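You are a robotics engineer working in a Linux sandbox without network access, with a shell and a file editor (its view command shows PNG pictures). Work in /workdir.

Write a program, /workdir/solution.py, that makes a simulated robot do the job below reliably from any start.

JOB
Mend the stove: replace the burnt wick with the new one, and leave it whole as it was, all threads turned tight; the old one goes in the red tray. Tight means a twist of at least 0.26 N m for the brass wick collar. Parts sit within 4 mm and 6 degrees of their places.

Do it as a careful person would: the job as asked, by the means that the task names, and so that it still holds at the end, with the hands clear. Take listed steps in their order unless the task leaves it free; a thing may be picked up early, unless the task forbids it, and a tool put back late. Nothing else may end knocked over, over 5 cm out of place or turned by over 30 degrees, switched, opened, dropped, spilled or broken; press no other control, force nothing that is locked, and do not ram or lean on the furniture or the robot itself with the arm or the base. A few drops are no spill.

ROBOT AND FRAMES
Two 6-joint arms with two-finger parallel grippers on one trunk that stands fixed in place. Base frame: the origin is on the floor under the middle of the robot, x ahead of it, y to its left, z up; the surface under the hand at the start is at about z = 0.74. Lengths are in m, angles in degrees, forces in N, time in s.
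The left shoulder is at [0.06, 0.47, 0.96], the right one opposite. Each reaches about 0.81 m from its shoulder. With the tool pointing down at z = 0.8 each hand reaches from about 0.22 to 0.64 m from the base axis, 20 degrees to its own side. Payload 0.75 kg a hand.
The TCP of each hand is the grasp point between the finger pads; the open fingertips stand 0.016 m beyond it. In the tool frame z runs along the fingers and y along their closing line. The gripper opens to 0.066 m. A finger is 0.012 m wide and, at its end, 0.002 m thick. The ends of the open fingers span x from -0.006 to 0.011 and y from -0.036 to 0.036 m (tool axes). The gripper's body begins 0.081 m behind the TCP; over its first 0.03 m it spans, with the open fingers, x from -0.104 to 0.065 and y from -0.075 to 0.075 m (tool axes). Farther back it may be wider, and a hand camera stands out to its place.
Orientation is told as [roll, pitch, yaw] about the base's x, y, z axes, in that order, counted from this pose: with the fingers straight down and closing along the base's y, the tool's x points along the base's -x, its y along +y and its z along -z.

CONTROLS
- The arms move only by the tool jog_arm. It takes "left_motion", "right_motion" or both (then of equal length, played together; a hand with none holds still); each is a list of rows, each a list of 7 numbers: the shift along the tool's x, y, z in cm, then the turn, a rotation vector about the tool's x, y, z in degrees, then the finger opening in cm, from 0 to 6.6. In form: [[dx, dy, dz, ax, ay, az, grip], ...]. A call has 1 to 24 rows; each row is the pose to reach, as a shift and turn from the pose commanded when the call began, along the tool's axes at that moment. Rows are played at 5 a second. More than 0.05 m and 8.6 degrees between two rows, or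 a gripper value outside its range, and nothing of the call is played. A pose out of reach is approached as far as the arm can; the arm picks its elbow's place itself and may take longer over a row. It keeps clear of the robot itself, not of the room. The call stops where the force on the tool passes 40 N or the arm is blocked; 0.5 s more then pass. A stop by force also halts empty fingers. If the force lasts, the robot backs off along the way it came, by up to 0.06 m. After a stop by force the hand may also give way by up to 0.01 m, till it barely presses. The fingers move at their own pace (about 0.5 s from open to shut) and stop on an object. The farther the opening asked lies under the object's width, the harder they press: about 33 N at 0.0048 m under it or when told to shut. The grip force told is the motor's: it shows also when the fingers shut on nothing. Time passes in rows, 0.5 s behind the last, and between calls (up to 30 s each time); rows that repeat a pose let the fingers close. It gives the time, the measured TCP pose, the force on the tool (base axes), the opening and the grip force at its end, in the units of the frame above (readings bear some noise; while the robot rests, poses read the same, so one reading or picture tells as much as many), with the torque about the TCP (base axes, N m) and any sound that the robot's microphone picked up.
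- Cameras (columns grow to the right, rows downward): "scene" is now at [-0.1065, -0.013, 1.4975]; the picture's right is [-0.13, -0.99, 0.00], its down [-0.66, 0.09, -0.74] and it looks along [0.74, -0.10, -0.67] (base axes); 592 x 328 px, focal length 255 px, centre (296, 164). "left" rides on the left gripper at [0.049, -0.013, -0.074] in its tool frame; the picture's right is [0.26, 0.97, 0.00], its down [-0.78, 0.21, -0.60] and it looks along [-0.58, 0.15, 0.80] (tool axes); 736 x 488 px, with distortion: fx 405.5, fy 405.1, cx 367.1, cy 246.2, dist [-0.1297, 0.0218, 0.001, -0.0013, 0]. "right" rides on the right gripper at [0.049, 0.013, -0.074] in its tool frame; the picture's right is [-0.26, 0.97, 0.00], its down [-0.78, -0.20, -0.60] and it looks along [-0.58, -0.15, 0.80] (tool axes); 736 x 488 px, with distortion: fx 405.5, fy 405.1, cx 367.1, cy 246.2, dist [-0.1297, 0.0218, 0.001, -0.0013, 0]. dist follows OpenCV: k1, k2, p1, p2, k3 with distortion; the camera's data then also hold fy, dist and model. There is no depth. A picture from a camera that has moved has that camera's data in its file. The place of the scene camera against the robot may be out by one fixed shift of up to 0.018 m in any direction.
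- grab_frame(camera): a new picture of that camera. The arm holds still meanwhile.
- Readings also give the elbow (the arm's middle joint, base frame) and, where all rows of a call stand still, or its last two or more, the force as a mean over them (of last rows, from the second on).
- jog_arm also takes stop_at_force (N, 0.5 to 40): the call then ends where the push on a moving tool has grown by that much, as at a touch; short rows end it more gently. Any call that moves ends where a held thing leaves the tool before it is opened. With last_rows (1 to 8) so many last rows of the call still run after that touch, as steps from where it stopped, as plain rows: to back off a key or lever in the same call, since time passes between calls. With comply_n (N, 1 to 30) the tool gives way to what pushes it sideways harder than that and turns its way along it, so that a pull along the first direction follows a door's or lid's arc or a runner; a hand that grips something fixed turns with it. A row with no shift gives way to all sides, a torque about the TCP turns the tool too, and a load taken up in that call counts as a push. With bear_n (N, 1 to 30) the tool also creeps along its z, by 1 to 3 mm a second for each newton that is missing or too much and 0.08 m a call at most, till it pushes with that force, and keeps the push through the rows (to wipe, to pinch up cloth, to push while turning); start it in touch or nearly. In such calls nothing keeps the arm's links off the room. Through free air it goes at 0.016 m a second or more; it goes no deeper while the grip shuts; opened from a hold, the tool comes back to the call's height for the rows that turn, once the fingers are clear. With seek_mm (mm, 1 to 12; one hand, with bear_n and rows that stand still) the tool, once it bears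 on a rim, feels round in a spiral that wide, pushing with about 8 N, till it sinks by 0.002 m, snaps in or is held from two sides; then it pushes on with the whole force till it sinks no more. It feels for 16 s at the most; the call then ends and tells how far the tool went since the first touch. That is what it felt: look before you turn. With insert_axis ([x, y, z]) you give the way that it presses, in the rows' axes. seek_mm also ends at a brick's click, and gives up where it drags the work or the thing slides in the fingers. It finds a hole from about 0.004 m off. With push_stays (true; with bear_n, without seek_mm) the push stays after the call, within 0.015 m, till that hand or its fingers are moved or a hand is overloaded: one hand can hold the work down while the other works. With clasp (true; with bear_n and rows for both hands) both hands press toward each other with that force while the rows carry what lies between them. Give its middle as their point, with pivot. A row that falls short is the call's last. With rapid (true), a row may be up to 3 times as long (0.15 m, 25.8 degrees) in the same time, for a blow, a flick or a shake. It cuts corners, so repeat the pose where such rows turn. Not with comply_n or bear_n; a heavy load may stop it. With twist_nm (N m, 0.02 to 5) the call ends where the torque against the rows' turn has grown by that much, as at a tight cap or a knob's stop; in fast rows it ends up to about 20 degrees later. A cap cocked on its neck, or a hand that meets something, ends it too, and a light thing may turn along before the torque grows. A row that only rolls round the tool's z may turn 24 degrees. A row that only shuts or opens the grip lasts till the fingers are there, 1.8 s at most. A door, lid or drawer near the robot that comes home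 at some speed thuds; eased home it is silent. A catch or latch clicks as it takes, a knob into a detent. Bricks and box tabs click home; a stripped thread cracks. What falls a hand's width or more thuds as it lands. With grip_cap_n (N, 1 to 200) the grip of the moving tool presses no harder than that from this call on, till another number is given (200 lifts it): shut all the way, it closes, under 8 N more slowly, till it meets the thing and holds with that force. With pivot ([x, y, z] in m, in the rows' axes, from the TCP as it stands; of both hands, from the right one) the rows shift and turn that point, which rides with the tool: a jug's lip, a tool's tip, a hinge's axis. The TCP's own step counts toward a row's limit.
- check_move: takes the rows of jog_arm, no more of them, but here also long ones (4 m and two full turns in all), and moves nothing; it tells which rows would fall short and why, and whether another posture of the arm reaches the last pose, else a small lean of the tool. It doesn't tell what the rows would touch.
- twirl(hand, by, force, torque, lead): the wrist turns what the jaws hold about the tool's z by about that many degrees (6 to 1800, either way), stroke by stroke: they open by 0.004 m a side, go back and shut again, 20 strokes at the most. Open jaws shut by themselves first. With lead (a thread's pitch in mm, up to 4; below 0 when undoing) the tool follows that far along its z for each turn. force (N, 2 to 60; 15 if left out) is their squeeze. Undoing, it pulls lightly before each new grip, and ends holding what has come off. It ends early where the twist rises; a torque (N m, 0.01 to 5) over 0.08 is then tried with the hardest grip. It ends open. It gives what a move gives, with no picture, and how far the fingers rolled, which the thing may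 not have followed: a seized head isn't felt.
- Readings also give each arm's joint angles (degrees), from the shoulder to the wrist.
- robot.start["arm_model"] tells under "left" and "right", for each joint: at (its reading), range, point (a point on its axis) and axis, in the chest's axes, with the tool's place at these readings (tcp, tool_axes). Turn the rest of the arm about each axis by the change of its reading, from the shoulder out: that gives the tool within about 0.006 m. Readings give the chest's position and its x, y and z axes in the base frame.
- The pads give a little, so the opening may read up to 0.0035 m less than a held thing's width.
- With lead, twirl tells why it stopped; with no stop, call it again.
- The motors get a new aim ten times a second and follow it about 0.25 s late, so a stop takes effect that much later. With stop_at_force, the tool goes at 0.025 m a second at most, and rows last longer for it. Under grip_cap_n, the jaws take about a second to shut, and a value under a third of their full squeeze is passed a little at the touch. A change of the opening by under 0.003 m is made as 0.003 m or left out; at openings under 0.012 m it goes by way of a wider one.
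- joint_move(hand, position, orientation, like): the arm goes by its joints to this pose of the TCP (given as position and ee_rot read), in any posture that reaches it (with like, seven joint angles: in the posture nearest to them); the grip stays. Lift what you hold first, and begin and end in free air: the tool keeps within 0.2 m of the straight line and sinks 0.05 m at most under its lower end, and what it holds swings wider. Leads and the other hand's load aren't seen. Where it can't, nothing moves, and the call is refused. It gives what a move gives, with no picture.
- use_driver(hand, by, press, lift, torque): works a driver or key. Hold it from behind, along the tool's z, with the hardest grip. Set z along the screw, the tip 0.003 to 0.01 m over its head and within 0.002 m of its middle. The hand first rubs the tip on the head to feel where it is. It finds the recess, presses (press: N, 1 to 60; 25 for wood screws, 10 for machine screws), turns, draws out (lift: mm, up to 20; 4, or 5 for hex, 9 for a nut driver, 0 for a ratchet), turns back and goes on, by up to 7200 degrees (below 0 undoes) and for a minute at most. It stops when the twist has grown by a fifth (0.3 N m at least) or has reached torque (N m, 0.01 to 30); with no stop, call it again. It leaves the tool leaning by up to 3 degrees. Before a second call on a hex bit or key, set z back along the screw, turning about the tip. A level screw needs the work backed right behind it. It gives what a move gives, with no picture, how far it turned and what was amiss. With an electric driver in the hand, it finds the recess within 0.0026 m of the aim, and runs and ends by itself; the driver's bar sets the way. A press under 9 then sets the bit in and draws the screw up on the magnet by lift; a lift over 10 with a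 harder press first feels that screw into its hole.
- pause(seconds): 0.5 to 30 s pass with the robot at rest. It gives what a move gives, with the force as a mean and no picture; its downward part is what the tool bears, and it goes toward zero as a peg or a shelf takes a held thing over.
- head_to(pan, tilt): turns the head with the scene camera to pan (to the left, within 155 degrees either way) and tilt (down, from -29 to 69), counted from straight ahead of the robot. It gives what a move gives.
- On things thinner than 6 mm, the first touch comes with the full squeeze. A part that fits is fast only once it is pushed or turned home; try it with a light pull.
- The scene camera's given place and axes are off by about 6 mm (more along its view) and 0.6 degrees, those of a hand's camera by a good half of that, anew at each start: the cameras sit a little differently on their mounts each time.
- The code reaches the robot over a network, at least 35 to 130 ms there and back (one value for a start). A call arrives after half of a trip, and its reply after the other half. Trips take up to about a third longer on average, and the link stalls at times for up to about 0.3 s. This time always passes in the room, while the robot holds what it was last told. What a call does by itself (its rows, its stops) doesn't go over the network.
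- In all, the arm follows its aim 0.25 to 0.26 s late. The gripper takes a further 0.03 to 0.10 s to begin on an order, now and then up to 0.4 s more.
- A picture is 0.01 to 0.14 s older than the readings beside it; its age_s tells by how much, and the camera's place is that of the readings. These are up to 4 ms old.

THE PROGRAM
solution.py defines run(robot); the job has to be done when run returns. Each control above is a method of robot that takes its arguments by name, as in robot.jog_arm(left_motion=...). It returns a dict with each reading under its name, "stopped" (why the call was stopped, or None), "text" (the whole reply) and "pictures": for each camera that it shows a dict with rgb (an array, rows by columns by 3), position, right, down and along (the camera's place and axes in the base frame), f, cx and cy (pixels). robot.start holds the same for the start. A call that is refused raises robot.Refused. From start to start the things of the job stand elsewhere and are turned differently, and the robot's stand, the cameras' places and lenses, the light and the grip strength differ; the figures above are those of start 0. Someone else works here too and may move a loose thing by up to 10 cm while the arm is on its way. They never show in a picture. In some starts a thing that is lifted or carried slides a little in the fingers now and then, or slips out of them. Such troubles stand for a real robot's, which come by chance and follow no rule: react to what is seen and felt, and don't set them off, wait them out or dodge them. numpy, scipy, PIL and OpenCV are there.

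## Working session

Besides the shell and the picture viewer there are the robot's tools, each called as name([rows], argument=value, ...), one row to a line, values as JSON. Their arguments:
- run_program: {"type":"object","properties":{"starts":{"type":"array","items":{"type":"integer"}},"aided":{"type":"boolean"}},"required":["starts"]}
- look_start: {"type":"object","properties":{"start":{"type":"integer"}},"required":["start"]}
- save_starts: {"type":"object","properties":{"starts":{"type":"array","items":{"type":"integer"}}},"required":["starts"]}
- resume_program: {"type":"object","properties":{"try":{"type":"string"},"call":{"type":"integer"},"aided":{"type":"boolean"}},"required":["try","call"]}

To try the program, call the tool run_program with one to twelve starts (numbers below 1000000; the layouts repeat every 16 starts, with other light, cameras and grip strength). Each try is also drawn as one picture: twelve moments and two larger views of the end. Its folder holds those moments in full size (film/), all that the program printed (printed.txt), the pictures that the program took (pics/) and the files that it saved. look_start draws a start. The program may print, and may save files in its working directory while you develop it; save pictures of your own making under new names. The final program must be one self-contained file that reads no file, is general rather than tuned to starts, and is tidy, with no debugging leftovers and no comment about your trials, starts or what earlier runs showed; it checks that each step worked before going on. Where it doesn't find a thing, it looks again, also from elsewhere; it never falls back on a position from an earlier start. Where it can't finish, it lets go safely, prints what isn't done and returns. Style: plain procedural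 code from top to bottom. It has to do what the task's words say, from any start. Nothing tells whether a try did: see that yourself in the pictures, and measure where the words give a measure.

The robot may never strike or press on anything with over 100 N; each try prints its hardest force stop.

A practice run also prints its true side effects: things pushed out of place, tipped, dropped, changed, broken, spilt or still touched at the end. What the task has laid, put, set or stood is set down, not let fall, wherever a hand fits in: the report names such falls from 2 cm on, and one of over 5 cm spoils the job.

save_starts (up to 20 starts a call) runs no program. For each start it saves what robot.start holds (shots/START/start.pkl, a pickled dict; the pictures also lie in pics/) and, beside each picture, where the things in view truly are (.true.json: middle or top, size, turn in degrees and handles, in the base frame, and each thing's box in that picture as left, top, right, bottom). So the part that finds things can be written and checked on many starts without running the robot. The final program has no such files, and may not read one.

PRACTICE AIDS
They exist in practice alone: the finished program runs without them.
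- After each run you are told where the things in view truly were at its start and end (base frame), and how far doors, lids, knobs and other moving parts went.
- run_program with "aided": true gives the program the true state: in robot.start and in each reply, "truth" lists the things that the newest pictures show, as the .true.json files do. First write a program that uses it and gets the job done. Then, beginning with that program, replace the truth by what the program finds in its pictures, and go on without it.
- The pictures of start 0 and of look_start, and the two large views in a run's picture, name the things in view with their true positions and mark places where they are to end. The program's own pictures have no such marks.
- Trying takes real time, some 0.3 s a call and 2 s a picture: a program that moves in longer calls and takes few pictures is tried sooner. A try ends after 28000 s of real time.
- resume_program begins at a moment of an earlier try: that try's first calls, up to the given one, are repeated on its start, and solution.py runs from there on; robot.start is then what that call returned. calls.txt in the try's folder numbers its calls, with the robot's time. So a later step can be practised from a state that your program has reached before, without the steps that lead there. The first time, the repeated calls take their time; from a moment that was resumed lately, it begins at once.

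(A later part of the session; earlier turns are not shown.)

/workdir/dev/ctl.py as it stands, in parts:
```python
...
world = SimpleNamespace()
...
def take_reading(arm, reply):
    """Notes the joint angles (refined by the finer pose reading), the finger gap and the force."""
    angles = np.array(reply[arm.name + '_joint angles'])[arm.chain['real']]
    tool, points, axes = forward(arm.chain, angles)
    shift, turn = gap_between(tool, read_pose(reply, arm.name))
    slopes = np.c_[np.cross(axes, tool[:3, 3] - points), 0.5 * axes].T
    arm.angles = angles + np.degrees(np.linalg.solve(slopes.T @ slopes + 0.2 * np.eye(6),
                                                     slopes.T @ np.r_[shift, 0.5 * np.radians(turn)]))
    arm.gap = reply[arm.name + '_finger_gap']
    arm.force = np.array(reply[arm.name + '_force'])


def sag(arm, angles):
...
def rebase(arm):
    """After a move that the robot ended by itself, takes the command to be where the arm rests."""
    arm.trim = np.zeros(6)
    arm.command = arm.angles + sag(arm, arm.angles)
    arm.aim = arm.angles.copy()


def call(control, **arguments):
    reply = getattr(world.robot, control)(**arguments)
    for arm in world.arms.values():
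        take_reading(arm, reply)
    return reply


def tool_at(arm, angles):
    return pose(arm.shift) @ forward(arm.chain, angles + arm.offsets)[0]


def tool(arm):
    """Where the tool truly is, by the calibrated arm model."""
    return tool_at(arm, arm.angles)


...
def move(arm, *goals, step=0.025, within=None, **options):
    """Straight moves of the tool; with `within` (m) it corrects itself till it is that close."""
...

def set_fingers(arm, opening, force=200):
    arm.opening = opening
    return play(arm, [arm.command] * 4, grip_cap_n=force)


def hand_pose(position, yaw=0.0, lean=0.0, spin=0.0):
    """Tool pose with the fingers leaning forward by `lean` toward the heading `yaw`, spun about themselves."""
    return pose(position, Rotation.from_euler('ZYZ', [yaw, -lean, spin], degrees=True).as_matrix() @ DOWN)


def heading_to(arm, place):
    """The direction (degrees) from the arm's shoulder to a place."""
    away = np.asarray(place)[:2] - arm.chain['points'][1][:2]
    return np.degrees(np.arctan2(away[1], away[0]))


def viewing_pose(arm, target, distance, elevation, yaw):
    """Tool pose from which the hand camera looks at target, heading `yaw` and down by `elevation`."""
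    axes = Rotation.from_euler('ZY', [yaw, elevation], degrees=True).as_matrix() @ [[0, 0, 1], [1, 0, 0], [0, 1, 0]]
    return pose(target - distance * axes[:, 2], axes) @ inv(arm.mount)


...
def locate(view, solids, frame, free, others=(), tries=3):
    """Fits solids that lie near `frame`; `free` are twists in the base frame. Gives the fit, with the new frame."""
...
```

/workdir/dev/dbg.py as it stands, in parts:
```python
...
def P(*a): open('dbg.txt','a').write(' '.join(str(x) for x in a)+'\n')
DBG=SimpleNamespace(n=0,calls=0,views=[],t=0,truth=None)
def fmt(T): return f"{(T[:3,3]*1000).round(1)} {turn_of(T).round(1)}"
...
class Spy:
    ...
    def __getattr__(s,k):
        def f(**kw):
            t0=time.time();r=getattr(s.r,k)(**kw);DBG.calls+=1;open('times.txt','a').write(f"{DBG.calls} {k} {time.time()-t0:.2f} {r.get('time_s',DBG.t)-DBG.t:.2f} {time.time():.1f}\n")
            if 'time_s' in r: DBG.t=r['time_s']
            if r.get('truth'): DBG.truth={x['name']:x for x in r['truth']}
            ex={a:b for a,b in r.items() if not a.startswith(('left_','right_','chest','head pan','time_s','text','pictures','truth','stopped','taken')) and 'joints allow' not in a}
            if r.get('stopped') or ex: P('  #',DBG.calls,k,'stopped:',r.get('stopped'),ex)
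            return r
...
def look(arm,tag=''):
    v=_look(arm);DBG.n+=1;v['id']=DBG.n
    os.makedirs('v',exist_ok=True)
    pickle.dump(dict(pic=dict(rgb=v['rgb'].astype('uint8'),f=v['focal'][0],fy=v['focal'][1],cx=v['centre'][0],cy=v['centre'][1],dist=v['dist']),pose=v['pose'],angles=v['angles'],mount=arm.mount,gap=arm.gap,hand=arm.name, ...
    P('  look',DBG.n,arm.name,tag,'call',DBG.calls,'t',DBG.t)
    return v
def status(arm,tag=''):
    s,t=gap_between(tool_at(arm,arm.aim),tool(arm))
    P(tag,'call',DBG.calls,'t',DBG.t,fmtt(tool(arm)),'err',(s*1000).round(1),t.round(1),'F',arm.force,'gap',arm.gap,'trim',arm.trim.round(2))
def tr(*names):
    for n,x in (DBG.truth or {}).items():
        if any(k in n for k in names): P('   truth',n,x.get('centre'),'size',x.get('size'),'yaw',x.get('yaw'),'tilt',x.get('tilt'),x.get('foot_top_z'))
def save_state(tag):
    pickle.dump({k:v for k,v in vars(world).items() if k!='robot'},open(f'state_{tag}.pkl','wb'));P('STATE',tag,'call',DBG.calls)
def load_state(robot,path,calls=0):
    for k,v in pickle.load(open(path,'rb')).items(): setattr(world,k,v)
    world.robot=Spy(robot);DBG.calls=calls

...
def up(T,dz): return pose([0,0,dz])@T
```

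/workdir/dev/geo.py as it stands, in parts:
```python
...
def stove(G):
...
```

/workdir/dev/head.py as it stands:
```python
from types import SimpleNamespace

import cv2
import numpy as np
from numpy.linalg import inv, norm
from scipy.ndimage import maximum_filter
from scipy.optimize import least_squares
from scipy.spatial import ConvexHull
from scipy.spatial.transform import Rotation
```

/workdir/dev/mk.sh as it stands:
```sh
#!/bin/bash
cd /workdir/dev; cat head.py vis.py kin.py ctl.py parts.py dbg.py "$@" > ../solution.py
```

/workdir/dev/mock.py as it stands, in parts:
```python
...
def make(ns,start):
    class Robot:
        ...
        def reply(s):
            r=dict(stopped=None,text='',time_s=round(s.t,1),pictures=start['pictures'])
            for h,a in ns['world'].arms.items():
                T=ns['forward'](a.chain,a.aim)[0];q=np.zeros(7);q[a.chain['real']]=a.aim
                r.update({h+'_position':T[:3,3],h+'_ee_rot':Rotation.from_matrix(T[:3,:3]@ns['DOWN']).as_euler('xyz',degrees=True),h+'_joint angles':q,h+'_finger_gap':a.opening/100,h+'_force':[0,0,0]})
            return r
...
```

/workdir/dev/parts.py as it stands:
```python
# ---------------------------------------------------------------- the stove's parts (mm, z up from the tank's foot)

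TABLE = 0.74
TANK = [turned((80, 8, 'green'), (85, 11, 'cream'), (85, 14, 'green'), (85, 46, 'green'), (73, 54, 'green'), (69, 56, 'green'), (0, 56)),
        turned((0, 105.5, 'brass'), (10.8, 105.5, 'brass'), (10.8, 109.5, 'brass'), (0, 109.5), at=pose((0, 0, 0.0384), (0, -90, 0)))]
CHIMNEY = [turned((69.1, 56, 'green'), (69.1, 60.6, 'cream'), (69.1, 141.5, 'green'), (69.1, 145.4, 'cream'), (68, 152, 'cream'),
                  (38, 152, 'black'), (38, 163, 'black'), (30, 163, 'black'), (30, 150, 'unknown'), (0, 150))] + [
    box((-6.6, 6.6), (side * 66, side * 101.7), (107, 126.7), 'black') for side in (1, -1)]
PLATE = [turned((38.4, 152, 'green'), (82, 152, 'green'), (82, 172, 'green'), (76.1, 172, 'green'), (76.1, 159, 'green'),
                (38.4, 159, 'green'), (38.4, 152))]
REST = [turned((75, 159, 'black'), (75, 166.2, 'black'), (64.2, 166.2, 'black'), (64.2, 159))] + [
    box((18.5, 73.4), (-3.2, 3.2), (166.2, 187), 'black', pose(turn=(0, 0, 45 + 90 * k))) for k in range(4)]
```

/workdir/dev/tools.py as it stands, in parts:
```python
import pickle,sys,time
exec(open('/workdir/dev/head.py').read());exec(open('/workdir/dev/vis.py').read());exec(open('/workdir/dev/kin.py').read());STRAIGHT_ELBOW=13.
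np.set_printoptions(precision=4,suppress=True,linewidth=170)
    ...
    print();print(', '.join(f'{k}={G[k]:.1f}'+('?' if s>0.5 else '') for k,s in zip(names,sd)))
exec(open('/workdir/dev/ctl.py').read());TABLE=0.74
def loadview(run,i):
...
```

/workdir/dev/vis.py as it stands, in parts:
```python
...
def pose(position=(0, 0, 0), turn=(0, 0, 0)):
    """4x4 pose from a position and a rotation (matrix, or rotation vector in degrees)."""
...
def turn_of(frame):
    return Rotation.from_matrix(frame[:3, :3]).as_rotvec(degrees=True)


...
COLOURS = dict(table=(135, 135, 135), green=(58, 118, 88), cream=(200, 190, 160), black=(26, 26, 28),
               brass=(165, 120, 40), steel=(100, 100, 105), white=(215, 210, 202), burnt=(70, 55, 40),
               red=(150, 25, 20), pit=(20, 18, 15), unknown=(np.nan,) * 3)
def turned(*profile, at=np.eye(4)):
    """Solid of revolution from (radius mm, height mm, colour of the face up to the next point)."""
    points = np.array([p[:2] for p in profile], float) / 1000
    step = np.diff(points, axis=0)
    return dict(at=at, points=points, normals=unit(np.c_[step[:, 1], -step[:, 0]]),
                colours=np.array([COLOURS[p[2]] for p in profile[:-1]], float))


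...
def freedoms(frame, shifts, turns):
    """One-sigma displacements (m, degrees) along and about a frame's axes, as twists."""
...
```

View /workdir/pics/m.png

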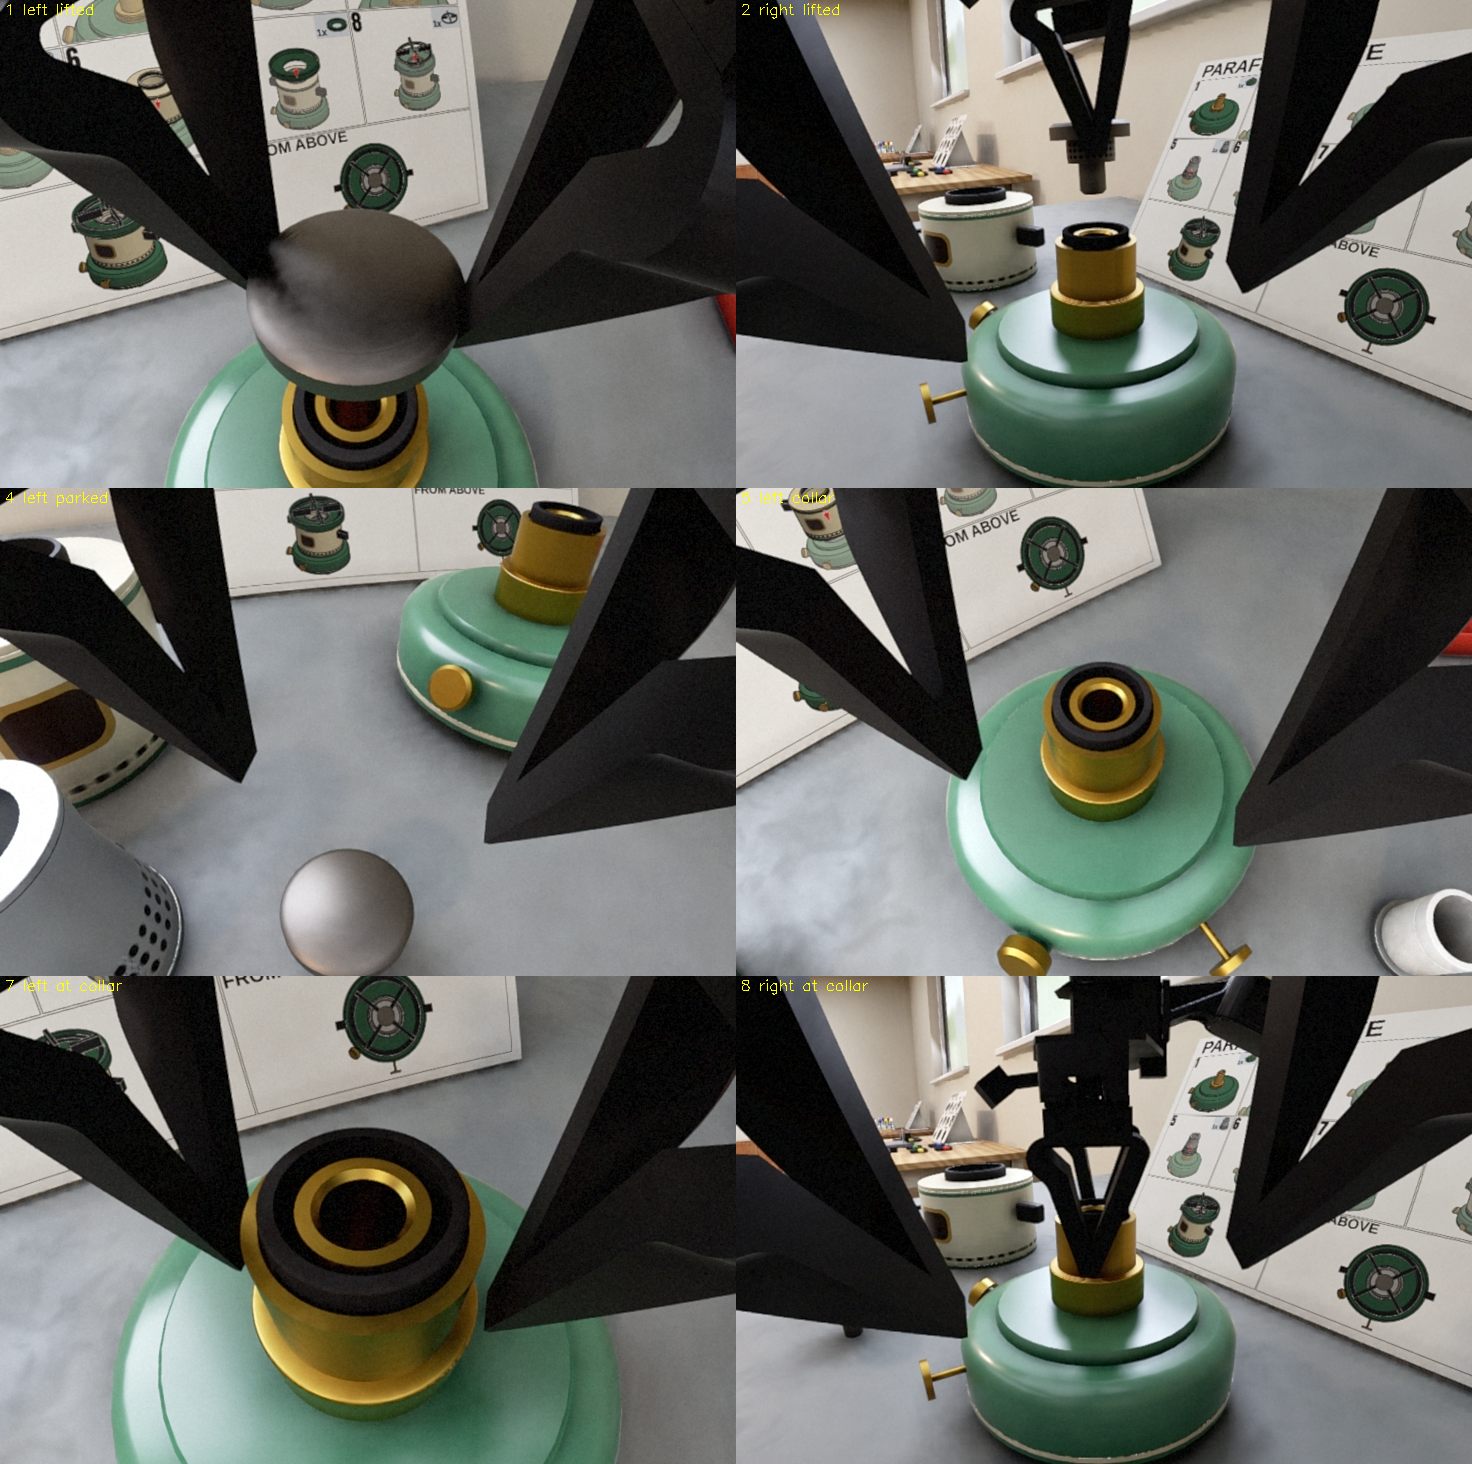

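```bash
cd /workdir && python3 - <<'EOF'
s=open('dev/ctl.py').read()
s=s.replace("""    arm.force = np.array(reply[arm.name + '_force'])
""","""    arm.force = np.array(reply[arm.name + '_force'])
    arm.torque = np.array(reply[arm.name + '_ft_torque'])
""")
s=s.replace('''def set_fingers(''','''def roll(arm, degrees, step=20.0, **options):
    """Turns the wrist alone, anticlockwise seen from behind the hand."""
    count = int(np.ceil(abs(degrees) / step))
    rows = [[0, 0, 0, 0, 0, -degrees * k / count, arm.opening] for k in range(1, count + 1)]
    reply = call('jog_arm', **{arm.name + '_motion': rows}, **options)
    arm.command, arm.aim = (angles + [0, 0, 0, 0, 0, degrees] for angles in (arm.command, arm.aim))
    if reply['stopped']:
        rebase(arm)
    return reply


def set_fingers(''')
open('dev/ctl.py','w').write(s)
s=open('dev/mock.py').read().replace("h+'_force':[0,0,0]","h+'_force':[0,0,0],h+'_ft_torque':[0,0,0]");open('dev/mock.py','w').write(s)
s=open('dev/dbg.py').read().replace("'stopped','taken'","'stopped','taken','stops so'");open('dev/dbg.py','w').write(s)
EOF
cat > dev/e10.py <<'EOF'
def run(robot):
    load_state(robot,'/workdir/runs/014_start0/state_atcollar.pkl',152)
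    L,R=world.arms['left'],world.arms['right'];c=world.stove[:3,3];az=heading_to(L,c)
    P(robot.start['time_s'],robot.start['left_position'],L.chain['range'])
    def st(tag=''): P(tag,DBG.calls,DBG.t,'J6',L.angles[5].round(2),'lag',(L.command-L.angles)[5].round(2),'T',L.torque,'F',L.force,'p',(tool(L)[:3,3]*1000).round(1),'gap',L.gap)
    def see(): look(R,'');tr('collar','burnt','tank')
    roll(L,-160-L.aim[5]);st('back')
    roll(L,5);st('free');roll(L,5);st('free');roll(L,-5);st('free');roll(L,-5);st('free')
    set_fingers(L,0);st('shut');see()
    for k in range(8): roll(L,2);st()
    see()
    for k in range(4): roll(L,20);st()
    see()
    P('tighten')
    roll(L,-70,10);st()
    for k in range(16):
        roll(L,-2.5);st()
        if k%4==3: see()
    P('undo')
    roll(L,160-L.aim[5],15);st();see()
    for k in range(3):
        set_fingers(L,6.0);roll(L,-320);st('back');set_fingers(L,0)
        for j in range(4): roll(L,80,15);st();see()
    save_state('undone')
    g=tool_at(L,L.aim)
    move(L,up(g,0.006),step=0.005);status(L,'pull');see()
EOF
dev/mk.sh e10.py && python3 dev/mock.py 0
```

```text
mock ok, sim time 79.79999999999998
```

resume_program(try="014_start0", call=152, aided=true)

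```text
start 0: the program ran to its end; ended at 357 s after 79 calls; force stops 0; side effects: stove guide is still touched; picture: runs/015_start0/film.png
truly, at the start (base frame, m): new wick middle [0.382, 0.047, 0.763], turned -6.0 degrees; flame spreader middle [0.55, 0.15, 0.86], turned -90.0 degrees; burner cone middle [0.55, 0.15, 0.844], turned -90.0 degrees; stove chimney middle [0.55, 0.15, 0.85], turned -90.0 degrees; stove top plate middle [0.55, 0.15, 0.902], turned -90.0 degrees; iron pan rest middle [0.55, 0.15, 0.913], turned -90.0 degrees; stove scrap top [0.544, -0.225, 0.744], turned -123.0 degrees; red tray middle [0.544, -0.225, 0.755], turned -123.0 degrees; paraffin stove tank middle [0.538, 0.151, 0.799], turned -90.0 degrees
truly, at the end (base frame, m): new wick middle [0.382, 0.047, 0.763], turned -6.0 degrees; flame spreader middle [0.436, 0.278, 0.76], turned -144.0 degrees; burner cone middle [0.411, 0.406, 0.781], turned -67.0 degrees; stove chimney middle [0.55, 0.449, 0.794], turned -62.0 degrees; stove top plate middle [0.341, 0.682, 0.75], turned -16.0 degrees; iron pan rest middle [0.501, 0.669, 0.754], turned -90.0 degrees; brass wick collar middle [0.552, 0.152, 0.842], turned 101.0 degrees; burnt wick middle [0.552, 0.153, 0.838], turned -92.0 degrees; stove scrap top [0.544, -0.225, 0.744], turned -123.0 degrees; paraffin stove tank middle [0.541, 0.156, 0.799], turned -93.0 degrees; paraffin stove leaflet middle [0.818, 0.174, 0.873], turned -85.0 degrees; red tray middle [0.544, -0.225, 0.755], turned -123.0 degrees
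```

```bash
cd /workdir && cut -c1-200 runs/015_start0/dbg.txt | grep -v 'look' | sed 's/size \[[^]]*\]//; s/truth //; s/paraffin stove //'
```

```text
270.3 [0.5493, 0.1453, 0.8538] [[-175.  175.]
 [-104.   70.]
 [   2.  178.]
 [-175.  175.]
 [-105.  126.]
 [-175.  175.]]
back 153 272.5 J6 -159.43 lag -0.5 T [0.05 0.02 0.02] F [-2.8  1.5 -0.7] p [548.4 145.9 855.3] gap 0.06
free 154 273.4 J6 -155.63 lag 0.71 T [-0.01 -0.06 -0.02] F [1.2 0.  0. ] p [548.2 145.9 852.9] gap 0.06
free 155 274.2 J6 -150.48 lag 0.56 T [ 0.02  0.04 -0.04] F [ 6.7 -4.2  0.6] p [549.  145.6 851.8] gap 0.06
free 156 275.0 J6 -154.73 lag -0.2 T [0.06 0.02 0.03] F [ 5.6 -4.2 -0.6] p [548.8 145.9 851.8] gap 0.06
free 157 275.8 J6 -159.69 lag -0.24 T [ 0.   -0.06  0.05] F [ 3.  -2.7 -0.4] p [548.7 145.8 851.2] gap 0.06
shut 158 277.5 J6 -159.97 lag 0.04 T [-0.22  0.18 -0.06] F [ 1.4  0.2 -0.4] p [547.8 148.4 851.3] gap 0.0463
   brass wick collar [0.55, 0.15, 0.829]  yaw -90.0 tilt 0 [0.804, 0.855]
   burnt wick [0.55, 0.15, 0.838]  yaw -90.0 tilt 0 [0.815, 0.861]
   tank [0.539, 0.152, 0.799]  yaw -90.0 tilt 0 [0.74, 0.858]
 160 278.6 J6 -158.51 lag 0.59 T [-0.33  0.01 -0.13] F [-7.6  5.9 -0.7] p [547.6 148.3 851.4] gap 0.0463
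 161 279.4 J6 -156.67 lag 0.74 T [-0.27  0.09 -0.1 ] F [-6.4  5.5 -0.7] p [547.6 148.4 851.6] gap 0.0463
 162 280.2 J6 -154.61 lag 0.68 T [-0.3   0.06 -0.08] F [-7.6  5.3  0.1] p [547.5 148.2 851.3] gap 0.0463
 163 281.0 J6 -152.61 lag 0.68 T [-0.3   0.09 -0.13] F [-6.4  4.8  0.5] p [547.4 148.2 851.3] gap 0.0463
 164 281.9 J6 -150.31 lag 0.38 T [-0.3   0.26 -0.13] F [ 2.1  0.3 -0.2] p [547.7 148.  851.5] gap 0.0463
 165 282.7 J6 -148.51 lag 0.58 T [-0.33  0.21 -0.09] F [ 4.3 -2.9  0.4] p [547.7 148.  851.5] gap 0.0463
 166 283.5 J6 -146.51 lag 0.58 T [-0.33  0.09 -0.11] F [-0.3 -0.4 -0.3] p [547.7 147.9 851.3] gap 0.0463
 167 284.3 J6 -144.41 lag 0.48 T [-0.3   0.14 -0.09] F [ 1.2 -0.3  0.5] p [547.8 147.9 851.3] gap 0.0463
   brass wick collar [0.55, 0.15, 0.829]  yaw -74.0 tilt 0 [0.804, 0.855]
   burnt wick [0.55, 0.15, 0.838]  yaw -90.0 tilt 0 [0.815, 0.861]
   tank [0.539, 0.152, 0.799]  yaw -90.0 tilt 0 [0.74, 0.858]
 169 285.3 J6 -124.81 lag 0.88 T [-0.19  0.05 -0.11] F [-2.3  1.9 -0.3] p [547.8 147.4 851.3] gap 0.0463
 170 286.3 J6 -104.85 lag 0.92 T [-0.39 -0.33 -0.06] F [-7.4  4.8 -1.4] p [547.7 146.9 851.5] gap 0.0463
 171 287.1 J6 -84.69 lag 0.76 T [-0.21  0.13 -0.1 ] F [-3.2  1.7  0.2] p [547.9 146.5 851.7] gap 0.0463
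 172 288.0 J6 -64.68 lag 0.75 T [-0.06  0.45 -0.08] F [ 4.2 -3.4  0.2] p [548.5 146.5 851.5] gap 0.0463
   brass wick collar [0.55, 0.15, 0.83]  yaw 5.0 tilt 0 [0.804, 0.855]
   burnt wick [0.55, 0.15, 0.838]  yaw -90.0 tilt 0 [0.815, 0.861]
   tank [0.538, 0.152, 0.799]  yaw -90.0 tilt 0 [0.74, 0.858]
tighten
 174 290.2 J6 -133.42 lag -0.51 T [-0.21 -0.22  0.1 ] F [-5.7  4.3 -0.6] p [549.1 149.3 851.5] gap 0.0463
 175 291.0 J6 -136.02 lag -0.41 T [-0.37  0.1   0.1 ] F [ 5.8 -2.6  1.9] p [549.3 149.3 851.6] gap 0.0463
 176 291.9 J6 -138.53 lag -0.4 T [-0.27 -0.25  0.1 ] F [-8.2  6.5 -1.2] p [549.1 149.4 851.9] gap 0.0463
 177 292.8 J6 -140.93 lag -0.5 T [-0.34 -0.03  0.11] F [ 4.9 -3.2  1.5] p [549.4 149.4 851.4] gap 0.0463
 178 293.6 J6 -143.5 lag -0.42 T [-0.33  0.06  0.12] F [ 5.1 -3.2  1.5] p [549.7 149.9 851.4] gap 0.0463
   brass wick collar [0.552, 0.152, 0.829]  yaw -74.0 tilt 0 [0.804, 0.855]
   burnt wick [0.552, 0.152, 0.838]  yaw -92.0 tilt 0 [0.815, 0.861]
   tank [0.541, 0.154, 0.799]  yaw -92.0 tilt 0 [0.74, 0.858]
 180 294.6 J6 -146.01 lag -0.42 T [-0.05  0.21  0.11] F [ 3.  -2.  -0.3] p [550.  149.9 851.4] gap 0.0463
 181 295.4 J6 -148.5 lag -0.43 T [-0.3  -0.22  0.11] F [-5.7  3.8  0.4] p [550.  150.  851.3] gap 0.0463
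 182 296.2 J6 -150.81 lag -0.62 T [-0.26 -0.18  0.1 ] F [-8.8  6.4 -1.1] p [550.  149.9 851.5] gap 0.0463
 183 297.1 J6 -153.41 lag -0.52 T [-0.21 -0.21  0.09] F [-3.6  2.2 -0.8] p [550.1 150.  851.6] gap 0.0463
   brass wick collar [0.553, 0.152, 0.829]  yaw -83.0 tilt 0 [0.804, 0.855]
   burnt wick [0.553, 0.152, 0.838]  yaw -93.0 tilt 0 [0.815, 0.861]
   tank [0.541, 0.154, 0.799]  yaw -93.0 tilt 0 [0.74, 0.858]
 185 298.1 J6 -155.81 lag -0.62 T [-0.13 -0.17  0.12] F [-4.4  5.  -0.5] p [549.8 150.2 851.2] gap 0.0463
 186 299.1 J6 -158.46 lag -0.47 T [0.15 0.03 0.11] F [-1.3  3.3  0.3] p [549.9 150.  851.3] gap 0.0463
 187 300.0 J6 -161.02 lag -0.41 T [-0.05 -0.21  0.18] F [-5.9  4.   0.2] p [550.  150.2 851.3] gap 0.0463
 188 300.8 J6 -163.41 lag -0.52 T [ 0.23 -0.26  0.2 ] F [-2.1  1.2  0.6] p [549.7 150.2 851.3] gap 0.0463
   brass wick collar [0.552, 0.152, 0.829]  yaw -93.0 tilt 0 [0.804, 0.855]
   burnt wick [0.552, 0.152, 0.838]  yaw -93.0 tilt 0 [0.815, 0.861]
   tank [0.541, 0.154, 0.799]  yaw -93.0 tilt 0 [0.74, 0.858]
 190 301.8 J6 -165.76 lag -0.67 T [-0.23 -0.14  0.2 ] F [-8.   6.  -1.9] p [549.7 150.3 851.4] gap 0.0463
 191 302.6 J6 -168.21 lag -0.72 T [0.01 0.17 0.39] F [ 2.3 -1.8 -0.1] p [549.8 150.  851.1] gap 0.0463
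 192 303.4 J6 -170.81 lag -0.62 T [-0.2  -0.2   0.29] F [-6.6  4.  -0.5] p [549.2 150.3 851.5] gap 0.0463
 193 304.2 J6 -172.71 lag -1.22 T [ 0.32 -0.02  0.48] F [ 5.6 -3.6  2. ] p [549.5 150.2 851.2] gap 0.0463
   brass wick collar [0.552, 0.152, 0.829]  yaw -102.0 tilt 0 [0.804, 0.855]
   burnt wick [0.552, 0.152, 0.838]  yaw -95.0 tilt 0 [0.815, 0.861]
   tank [0.54, 0.154, 0.799]  yaw -95.0 tilt 0 [0.74, 0.858]
undo
 195 309.6 J6 159.11 lag 0.96 T [-0.2  -0.04 -0.12] F [-5.9  5.   0.2] p [548.3 152.5 852.8] gap 0.0463
   brass wick collar [0.55, 0.154, 0.831]  yaw -131.0 tilt 0 [0.806, 0.857]
   burnt wick [0.55, 0.154, 0.838]  yaw -92.0 tilt 0 [0.815, 0.861]
   tank [0.539, 0.155, 0.799]  yaw -92.0 tilt 0 [0.74, 0.858]
back 198 315.0 J6 -159.21 lag -0.72 T [0.03 0.03 0.04] F [ 5.2 -1.8 -0.7] p [551.1 148.6 854.9] gap 0.0602
 200 318.4 J6 -80.8 lag 0.87 T [-0.18 -0.28 -0.08] F [-6.5  5.7  3. ] p [551.1 154.3 855.4] gap 0.0463
   brass wick collar [0.551, 0.154, 0.832]  yaw -52.0 tilt 0 [0.806, 0.857]
   burnt wick [0.551, 0.153, 0.838]  yaw -92.0 tilt 0 [0.815, 0.861]
   tank [0.539, 0.156, 0.799]  yaw -92.0 tilt 0 [0.74, 0.859]
 202 320.5 J6 -0.91 lag 0.98 T [-0.2   0.15 -0.09] F [-9.   7.2  1.8] p [548.5 152.7 855.4] gap 0.0463
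   brass wick collar [0.552, 0.154, 0.832]  yaw 27.0 tilt 0 [0.806, 0.857]
   burnt wick [0.552, 0.153, 0.838]  yaw -92.0 tilt 0 [0.815, 0.861]
   tank [0.54, 0.155, 0.799]  yaw -92.0 tilt 0 [0.74, 0.858]
 204 322.5 J6 79.27 lag 0.8 T [ 0.08  0.22 -0.09] F [-7.6  6.   0.3] p [548.8 149.3 856. ] gap 0.0463
   brass wick collar [0.552, 0.154, 0.832]  yaw 107.0 tilt 0 [0.807, 0.858]
   burnt wick [0.552, 0.153, 0.838]  yaw -92.0 tilt 0 [0.815, 0.861]
   tank [0.54, 0.155, 0.799]  yaw -92.0 tilt 0 [0.74, 0.858]
 206 324.5 J6 159.42 lag 0.65 T [-0.13  0.37 -0.11] F [ 6.4 -2.1  2.2] p [552.6 149.3 856.4] gap 0.0463
   brass wick collar [0.552, 0.154, 0.833]  yaw -173.0 tilt 0 [0.807, 0.858]
   burnt wick [0.552, 0.153, 0.838]  yaw -92.0 tilt 0 [0.815, 0.861]
   tank [0.54, 0.155, 0.799]  yaw -92.0 tilt 0 [0.74, 0.858]
back 209 330.1 J6 -159.23 lag -0.7 T [0.01 0.05 0.04] F [-2.7  1.5 -0.3] p [549.9 148.3 856.5] gap 0.0602
 211 333.6 J6 -80.61 lag 0.69 T [-0.15 -0.33 -0.12] F [-9.7  7.  -0.5] p [551.3 152.3 856.7] gap 0.0466
   brass wick collar [0.552, 0.154, 0.833]  yaw -96.0 tilt 0 [0.808, 0.859]
   burnt wick [0.552, 0.153, 0.838]  yaw -92.0 tilt 0 [0.815, 0.861]
   tank [0.54, 0.155, 0.799]  yaw -92.0 tilt 0 [0.74, 0.858]
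 213 335.6 J6 -0.67 lag 0.74 T [-0.1   0.26 -0.09] F [-2.3  3.   2.5] p [550.2 151.6 857.1] gap 0.0466
   brass wick collar [0.552, 0.154, 0.834]  yaw -16.0 tilt 0 [0.808, 0.859]
   burnt wick [0.552, 0.153, 0.838]  yaw -92.0 tilt 0 [0.815, 0.861]
   tank [0.54, 0.155, 0.799]  yaw -92.0 tilt 0 [0.74, 0.858]
 215 337.7 J6 79.17 lag 0.9 T [ 0.2   0.29 -0.05] F [ 3.9 -1.6  6.3] p [550.4 150.6 857.3] gap 0.0466
   brass wick collar [0.552, 0.154, 0.834]  yaw 63.0 tilt 0 [0.809, 0.86]
   burnt wick [0.552, 0.153, 0.838]  yaw -92.0 tilt 0 [0.815, 0.861]
   tank [0.54, 0.155, 0.799]  yaw -92.0 tilt 0 [0.74, 0.858]
 217 339.7 J6 159.29 lag 0.78 T [-0.03  0.39 -0.1 ] F [ 5.  -1.9  5.7] p [551.6 150.8 857.5] gap 0.0463
   brass wick collar [0.552, 0.154, 0.834]  yaw 143.0 tilt 0 [0.809, 0.86]
   burnt wick [0.552, 0.153, 0.838]  yaw -92.0 tilt 0 [0.815, 0.861]
   tank [0.54, 0.155, 0.799]  yaw -92.0 tilt 0 [0.74, 0.858]
back 220 345.5 J6 -159.79 lag -0.13 T [-0.01 -0.03  0.06] F [-2.6  1.5 -0.5] p [550.7 148.2 857.3] gap 0.0605
 222 349.1 J6 -80.71 lag 0.78 T [-0.15 -0.34 -0.08] F [-9.7  8.2  0. ] p [551.7 152.5 857.6] gap 0.0468
   brass wick collar [0.552, 0.154, 0.835]  yaw -139.0 tilt 0 [0.809, 0.861]
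   burnt wick [0.552, 0.153, 0.838]  yaw -92.0 tilt 0 [0.815, 0.861]
   tank [0.541, 0.156, 0.799]  yaw -93.0 tilt 0 [0.74, 0.858]
 224 351.0 J6 -0.52 lag 0.59 T [ 0.12  0.16 -0.09] F [-1.5  1.7  2.3] p [550.9 151.  858.3] gap 0.0468
   brass wick collar [0.553, 0.153, 0.836]  yaw -59.0 tilt 1 [0.81, 0.862]
   burnt wick [0.552, 0.153, 0.838]  yaw -92.0 tilt 0 [0.815, 0.861]
   tank [0.541, 0.156, 0.799]  yaw -93.0 tilt 0 [0.74, 0.858]
 226 353.0 J6 79.38 lag 0.69 T [ 0.15  0.09 -0.04] F [-0.9  2.1 -0.5] p [551.  150.5 858. ] gap 0.0468
   brass wick collar [0.553, 0.154, 0.836]  yaw 21.0 tilt 1 [0.81, 0.861]
   burnt wick [0.552, 0.153, 0.838]  yaw -92.0 tilt 0 [0.815, 0.861]
   tank [0.541, 0.156, 0.799]  yaw -93.0 tilt 0 [0.74, 0.858]
 228 355.1 J6 159.62 lag 0.45 T [-0.03 -0.05 -0.08] F [-2.2  0.8  2.2] p [552.  150.6 857.8] gap 0.0468
   brass wick collar [0.552, 0.153, 0.835]  yaw 101.0 tilt 0 [0.81, 0.861]
   burnt wick [0.552, 0.153, 0.838]  yaw -92.0 tilt 0 [0.815, 0.861]
   tank [0.541, 0.156, 0.799]  yaw -93.0 tilt 0 [0.74, 0.858]
STATE undone call 229
pull call 230 t 357.3 [551.4 149.7 864.2] [ -0.1  -0.  128.5] err [ 1.2  2.7 10.3] [ 0.  -0.2  0. ] F [-6.9  5.4 -1. ] gap 0.0468 trim [-0.25 -0.11  0.29 -0.21 -0.8   0.07]
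   brass wick collar [0.552, 0.152, 0.842]  yaw 101.0 tilt 0 [0.816, 0.868]
   burnt wick [0.552, 0.153, 0.838]  yaw -92.0 tilt 0 [0.815, 0.861]
   tank [0.541, 0.156, 0.799]  yaw -93.0 tilt 0 [0.74, 0.858]
```

```bash
cd /workdir && paste <(sed -n 58,152p runs/014_start0/calls.txt) <(sed -n 58,152p runs/015_start0/calls.txt) | awk '{d=$6-$2; if (d-p>0.15||p-d>0.15) print; p=d}'; ls runs/015_start0/film runs/015_start0/pics | head -40; python3 - <<'EOF'
import pickle
for i in (1,2,10,20):
    d=pickle.load(open(f'/workdir/runs/015_start0/v/{i:03d}.pkl','rb'));print(i,d['truth'].get('flame spreader'))
EOF
```

```text
135 245.3 s jog_arm	135 245.5 s jog_arm
runs/015_start0/film:
00_217s.png
01_229s.png
02_245s.png
03_245s.png
04_260s.png
05_274s.png
06_290s.png
07_310s.png
08_326s.png
09_326s.png
10_345s.png
11_357s.png

runs/015_start0/pics:
188_right.json
188_right.png
196_right.json
196_right.png
205_right.json
205_right.png
210_right.json
210_right.png
217_right.json
217_right.png
222_right.json
222_right.png
227_right.json
227_right.png
232_right.json
232_right.png
235_right.json
235_right.png
240_right.json
240_right.png
242_right.json
242_right.png
244_right.json
244_right.png
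246_right.json
1 {'name': 'flame spreader', 'centre': [0.436, 0.278, 0.76], 'size': [0.045, 0.045, 0.04], 'yaw': -144.0, 'tilt': 180, 'foot_top_z': [0.74, 0.78]}
2 {'name': 'flame spreader', 'centre': [0.436, 0.278, 0.76], 'size': [0.045, 0.045, 0.04], 'yaw': -144.0, 'tilt': 180, 'foot_top_z': [0.74, 0.78]}
10 {'name': 'flame spreader', 'centre': [0.436, 0.278, 0.76], 'size': [0.045, 0.045, 0.04], 'yaw': -144.0, 'tilt': 180, 'foot_top_z': [0.74, 0.78]}
20 {'name': 'flame spreader', 'centre': [0.436, 0.278, 0.76], 'size': [0.045, 0.045, 0.04], 'yaw': -144.0, 'tilt': 180, 'foot_top_z': [0.74, 0.78]}
```

View /workdir/runs/015_start0/film.png

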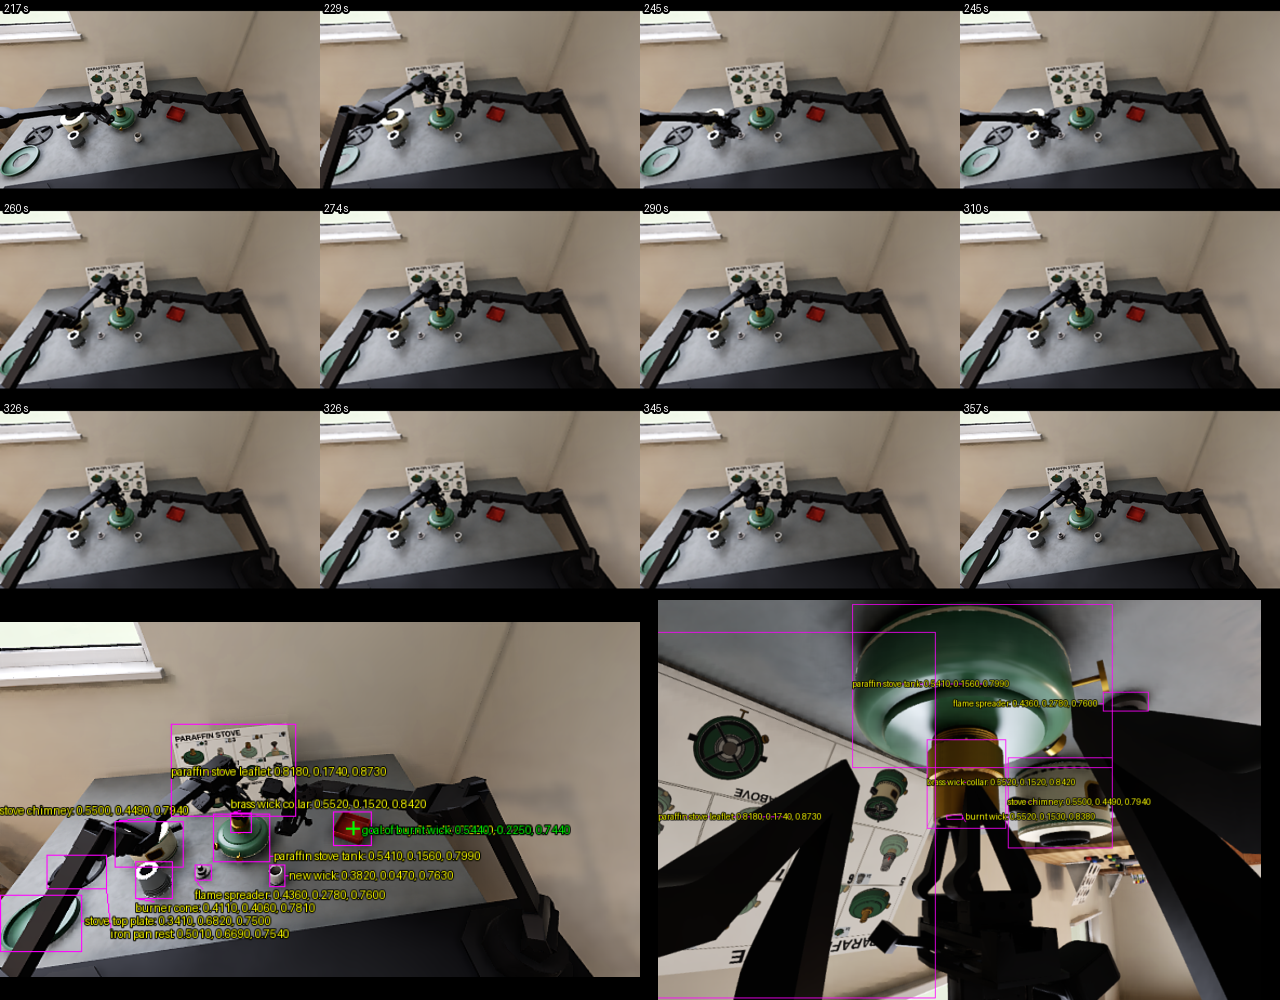

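```bash
cd /workdir && python3 - <<'EOF'
s=open('dev/vis.py').read()
s=s.replace("""brass=(165, 120, 40), steel=(100, 100, 105), white=(215, 210, 202), burnt=(70, 55, 40),""","""brass=(165, 120, 40), steel=(125, 125, 128), iron=(95, 88, 85), white=(215, 210, 202),""")
open('dev/vis.py','w').write(s)
s=open('dev/parts.py').read()
a=s.index('TANK');b=s.index('CHIMNEY')
s=s[:a]+"""TANK = [turned((80, 9, 'green'), (86, 12, 'cream'), (86, 16, 'green'), (85, 17, 'green'), (85, 45, 'green'), (81.3, 52, 'green'), (74, 55, 'green'),
               (63.7, 55, 'green'), (63.7, 63, 'green'), (0, 63)),
        turned((0, 105.3, 'brass'), (10.8, 105.3, 'brass'), (10.8, 109.3, 'brass'), (0, 109.3), at=pose((0, 0, 0.0384), (0, -90, 0))),
        turned((0, -7.5, 'brass'), (11.8, -7.5, 'brass'), (11.8, 0, 'brass'), (0, 0),
               at=pose(turn=(0, 0, -55.2)) @ pose((-0.0983, 0, 0.0467), (0, -60, 0)))]
COLLAR = [turned((29, 64, 'brass'), (29, 84.4, 'brass'), (24, 85, 'brass'), (24, 115, 'brass'), (21, 115, 'brass'), (21, 85))]
OLD_WICK = [turned((23.5, 75, 'iron'), (23.5, 79, 'iron'), (20, 79, 'black'), (20, 121, 'black'), (16, 121, 'black'), (16, 75))]
TUBE = [turned((24, 63, 'brass'), (24, 75, 'brass'), (13, 75, 'brass'), (13, 118, 'brass'), (8.5, 118, 'pit'), (0, 118))]
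"""+s[b:]
open('dev/parts.py','w').write(s)
EOF
cat > dev/e11.py <<'EOF'
def restove(L,v,solids,others=()):
    r=locate(v,solids,world.stove,freedoms(world.stove,(0.004,0.004,0.001),(0.3,0.3,4)),others);P('stove',r['share'],r['count'],fmt(r['frame']))
    f=r['frame'];world.stove=pose(f[:3,3],(0,0,turn_of(f)[2]))
def run(robot):
    load_state(robot,'/workdir/runs/015_start0/state_undone.pkl',229)
    L,R=world.arms['left'],world.arms['right'];c=world.stove[:3,3];az=heading_to(L,c)
    P(robot.start['time_s'],robot.start['left_position'])
    rebase(L);L.opening=0
    roll(L,-L.aim[5]);status(L,'back')
    roll(L,160);status(L,'undo')
    g=tool(L);g=hand_pose(g[:3,3],az+160)
    move(L,up(g,0.02),step=0.005);status(L,'pull');look(R,'');tr('collar','burnt','tank')
    roll(L,-160);g=hand_pose(g[:3,3],az)
    move(L,up(g,0.045),up(g,0.055)@pose(turn=(0,3,0)),step=0.005);status(L,'pull');look(L,'collar');look(R,'');tr('collar','burnt','tank')
    def carry(p):
        return pose([p[0],p[1],c[2]],[0,0,heading_to(L,p)-az])@pose(-c)
    D=carry([0.31,c[1]+0.17])
    move(L,up(D@g,0.055),up(D@g,-0.055));status(L,'over');look(L,'over table');tr('collar')
    move(L,up(D@g,-0.070),step=0.005);status(L,'down')
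    set_fingers(L,6.6);move(L,up(D@g,0.0));look(L,'parked');tr('collar')
    move(L,up(D@g,0.06))
    look(R,'wick')
    for d,el,yaw in [(0.19,22,az),(0.19,42,az-25),(0.18,57,az)]:
        move(L,viewing_pose(L,c+[0,0,0.10],d,el,yaw));v=look(L,'wick');tr('tank','wick')
    restove(L,v,TANK,OLD_WICK);c=world.stove[:3,3]
    save_state('wick')
    g=hand_pose(at(0,0,0.115),az,10)@pose([-0.003,0,0])
    L.opening=5.5
    move(L,up(g,0.035),within=0.001);status(L,'above')
    move(L,g,step=0.01,within=0.0015);status(L,'at')
    set_fingers(L,0,10);status(L,'shut')
    for dz in (0.005,0.015,0.03,0.055):
        move(L,up(g,dz),step=0.005);status(L,'lifted');look(R,'');tr('burnt','tank')
    look(L,'wick held')
    D=carry([0.42,c[1]-0.02])
    move(L,up(D@g,0.055),up(D@g,-0.060));status(L,'over');look(L,'over table');tr('burnt')
    move(L,up(D@g,-0.075),step=0.005);status(L,'down')
    set_fingers(L,6.6);move(L,up(D@g,0.0));look(L,'parked');tr('burnt')
    move(L,up(D@g,0.06))
    look(R,'tube')
    for d,el,yaw in [(0.19,22,az),(0.19,42,az-25),(0.18,57,az)]:
        move(L,viewing_pose(L,c+[0,0,0.10],d,el,yaw));v=look(L,'tube');tr('tank','wick')
    save_state('tube')
EOF
sed -i "s/D=carry(\[0.42,c\[1\]-0.02\])/D=carry([0.30,c[1]+0.06])/" dev/e11.py; dev/mk.sh e11.py && python3 dev/mock.py 0
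```

```text
Traceback (most recent call last):
  File "/workdir/dev/mock.py", line 22, in <module>
    r=make(ns,pickle.load(open(f'/workdir/shots/{sys.argv[1] if len(sys.argv)>1 else 0}/start.pkl','rb')));ns['run'](r);print('mock ok, sim time',r.t)
                                                                                                           ~~~~~~~~~^^^
  File "solution.py", line 659, in run
    move(L,up(g,0.045),up(g,0.055)@pose(turn=(0,3,0)),step=0.005);status(L,'pull');look(L,'collar');look(R,'');tr('collar','burnt','tank')
    ~~~~^^^^^^^^^^^^^^^^^^^^^^^^^^^^^^^^^^^^^^^^^^^^^^^^^^^^^^^^^
  File "solution.py", line 462, in move
    raise Trouble(f'the {arm.name} hand cannot reach {np.round(goals[-1][:3, 3], 3)}')
Trouble: the left hand cannot reach [0.552 0.151 0.913]
```

```bash
cd /workdir && sed -i "s/up(g,0.045),up(g,0.055)@pose(turn=(0,3,0))/up(g,0.04),up(g,0.058)@pose(turn=(0,-4,0))/; s/move(L,up(D@g,0.055),up(D@g,-0.055))/move(L,up(D@g,0.058)@pose(turn=(0,-4,0)),up(D@g,-0.055))/" dev/e11.py; dev/mk.sh e11.py && python3 dev/mock.py 0
```

```text
mock ok, sim time 70.39999999999999
```

resume_program(try="015_start0", call=229, aided=true)

```text
start 0: the program ran to its end; ended at 443 s after 54 calls; force stops 0; side effects: none; picture: runs/016_start0/film.png
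truly, at the start (base frame, m): new wick middle [0.382, 0.047, 0.763], turned -6.0 degrees; flame spreader middle [0.55, 0.15, 0.86], turned -90.0 degrees; burner cone middle [0.55, 0.15, 0.844], turned -90.0 degrees; stove chimney middle [0.55, 0.15, 0.85], turned -90.0 degrees; stove top plate middle [0.55, 0.15, 0.902], turned -90.0 degrees; iron pan rest middle [0.55, 0.15, 0.913], turned -90.0 degrees; stove scrap top [0.544, -0.225, 0.744], turned -123.0 degrees; red tray middle [0.544, -0.225, 0.755], turned -123.0 degrees; paraffin stove tank middle [0.538, 0.151, 0.799], turned -90.0 degrees
truly, at the end (base frame, m): new wick middle [0.382, 0.047, 0.763], turned -6.0 degrees; flame spreader middle [0.436, 0.278, 0.76], turned -144.0 degrees; burner cone middle [0.411, 0.406, 0.781], turned -67.0 degrees; stove chimney middle [0.55, 0.449, 0.794], turned -62.0 degrees; stove top plate middle [0.341, 0.682, 0.75], turned -16.0 degrees; iron pan rest middle [0.501, 0.669, 0.754], turned -90.0 degrees; brass wick collar middle [0.314, 0.317, 0.765], turned -62.0 degrees; burnt wick middle [0.304, 0.212, 0.763], turned 171.0 degrees; stove scrap top [0.544, -0.225, 0.744], turned -123.0 degrees; paraffin stove tank middle [0.542, 0.157, 0.799], turned -94.0 degrees; red tray middle [0.544, -0.225, 0.755], turned -123.0 degrees; paraffin stove leaflet middle [0.818, 0.174, 0.873], turned -85.0 degrees
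```

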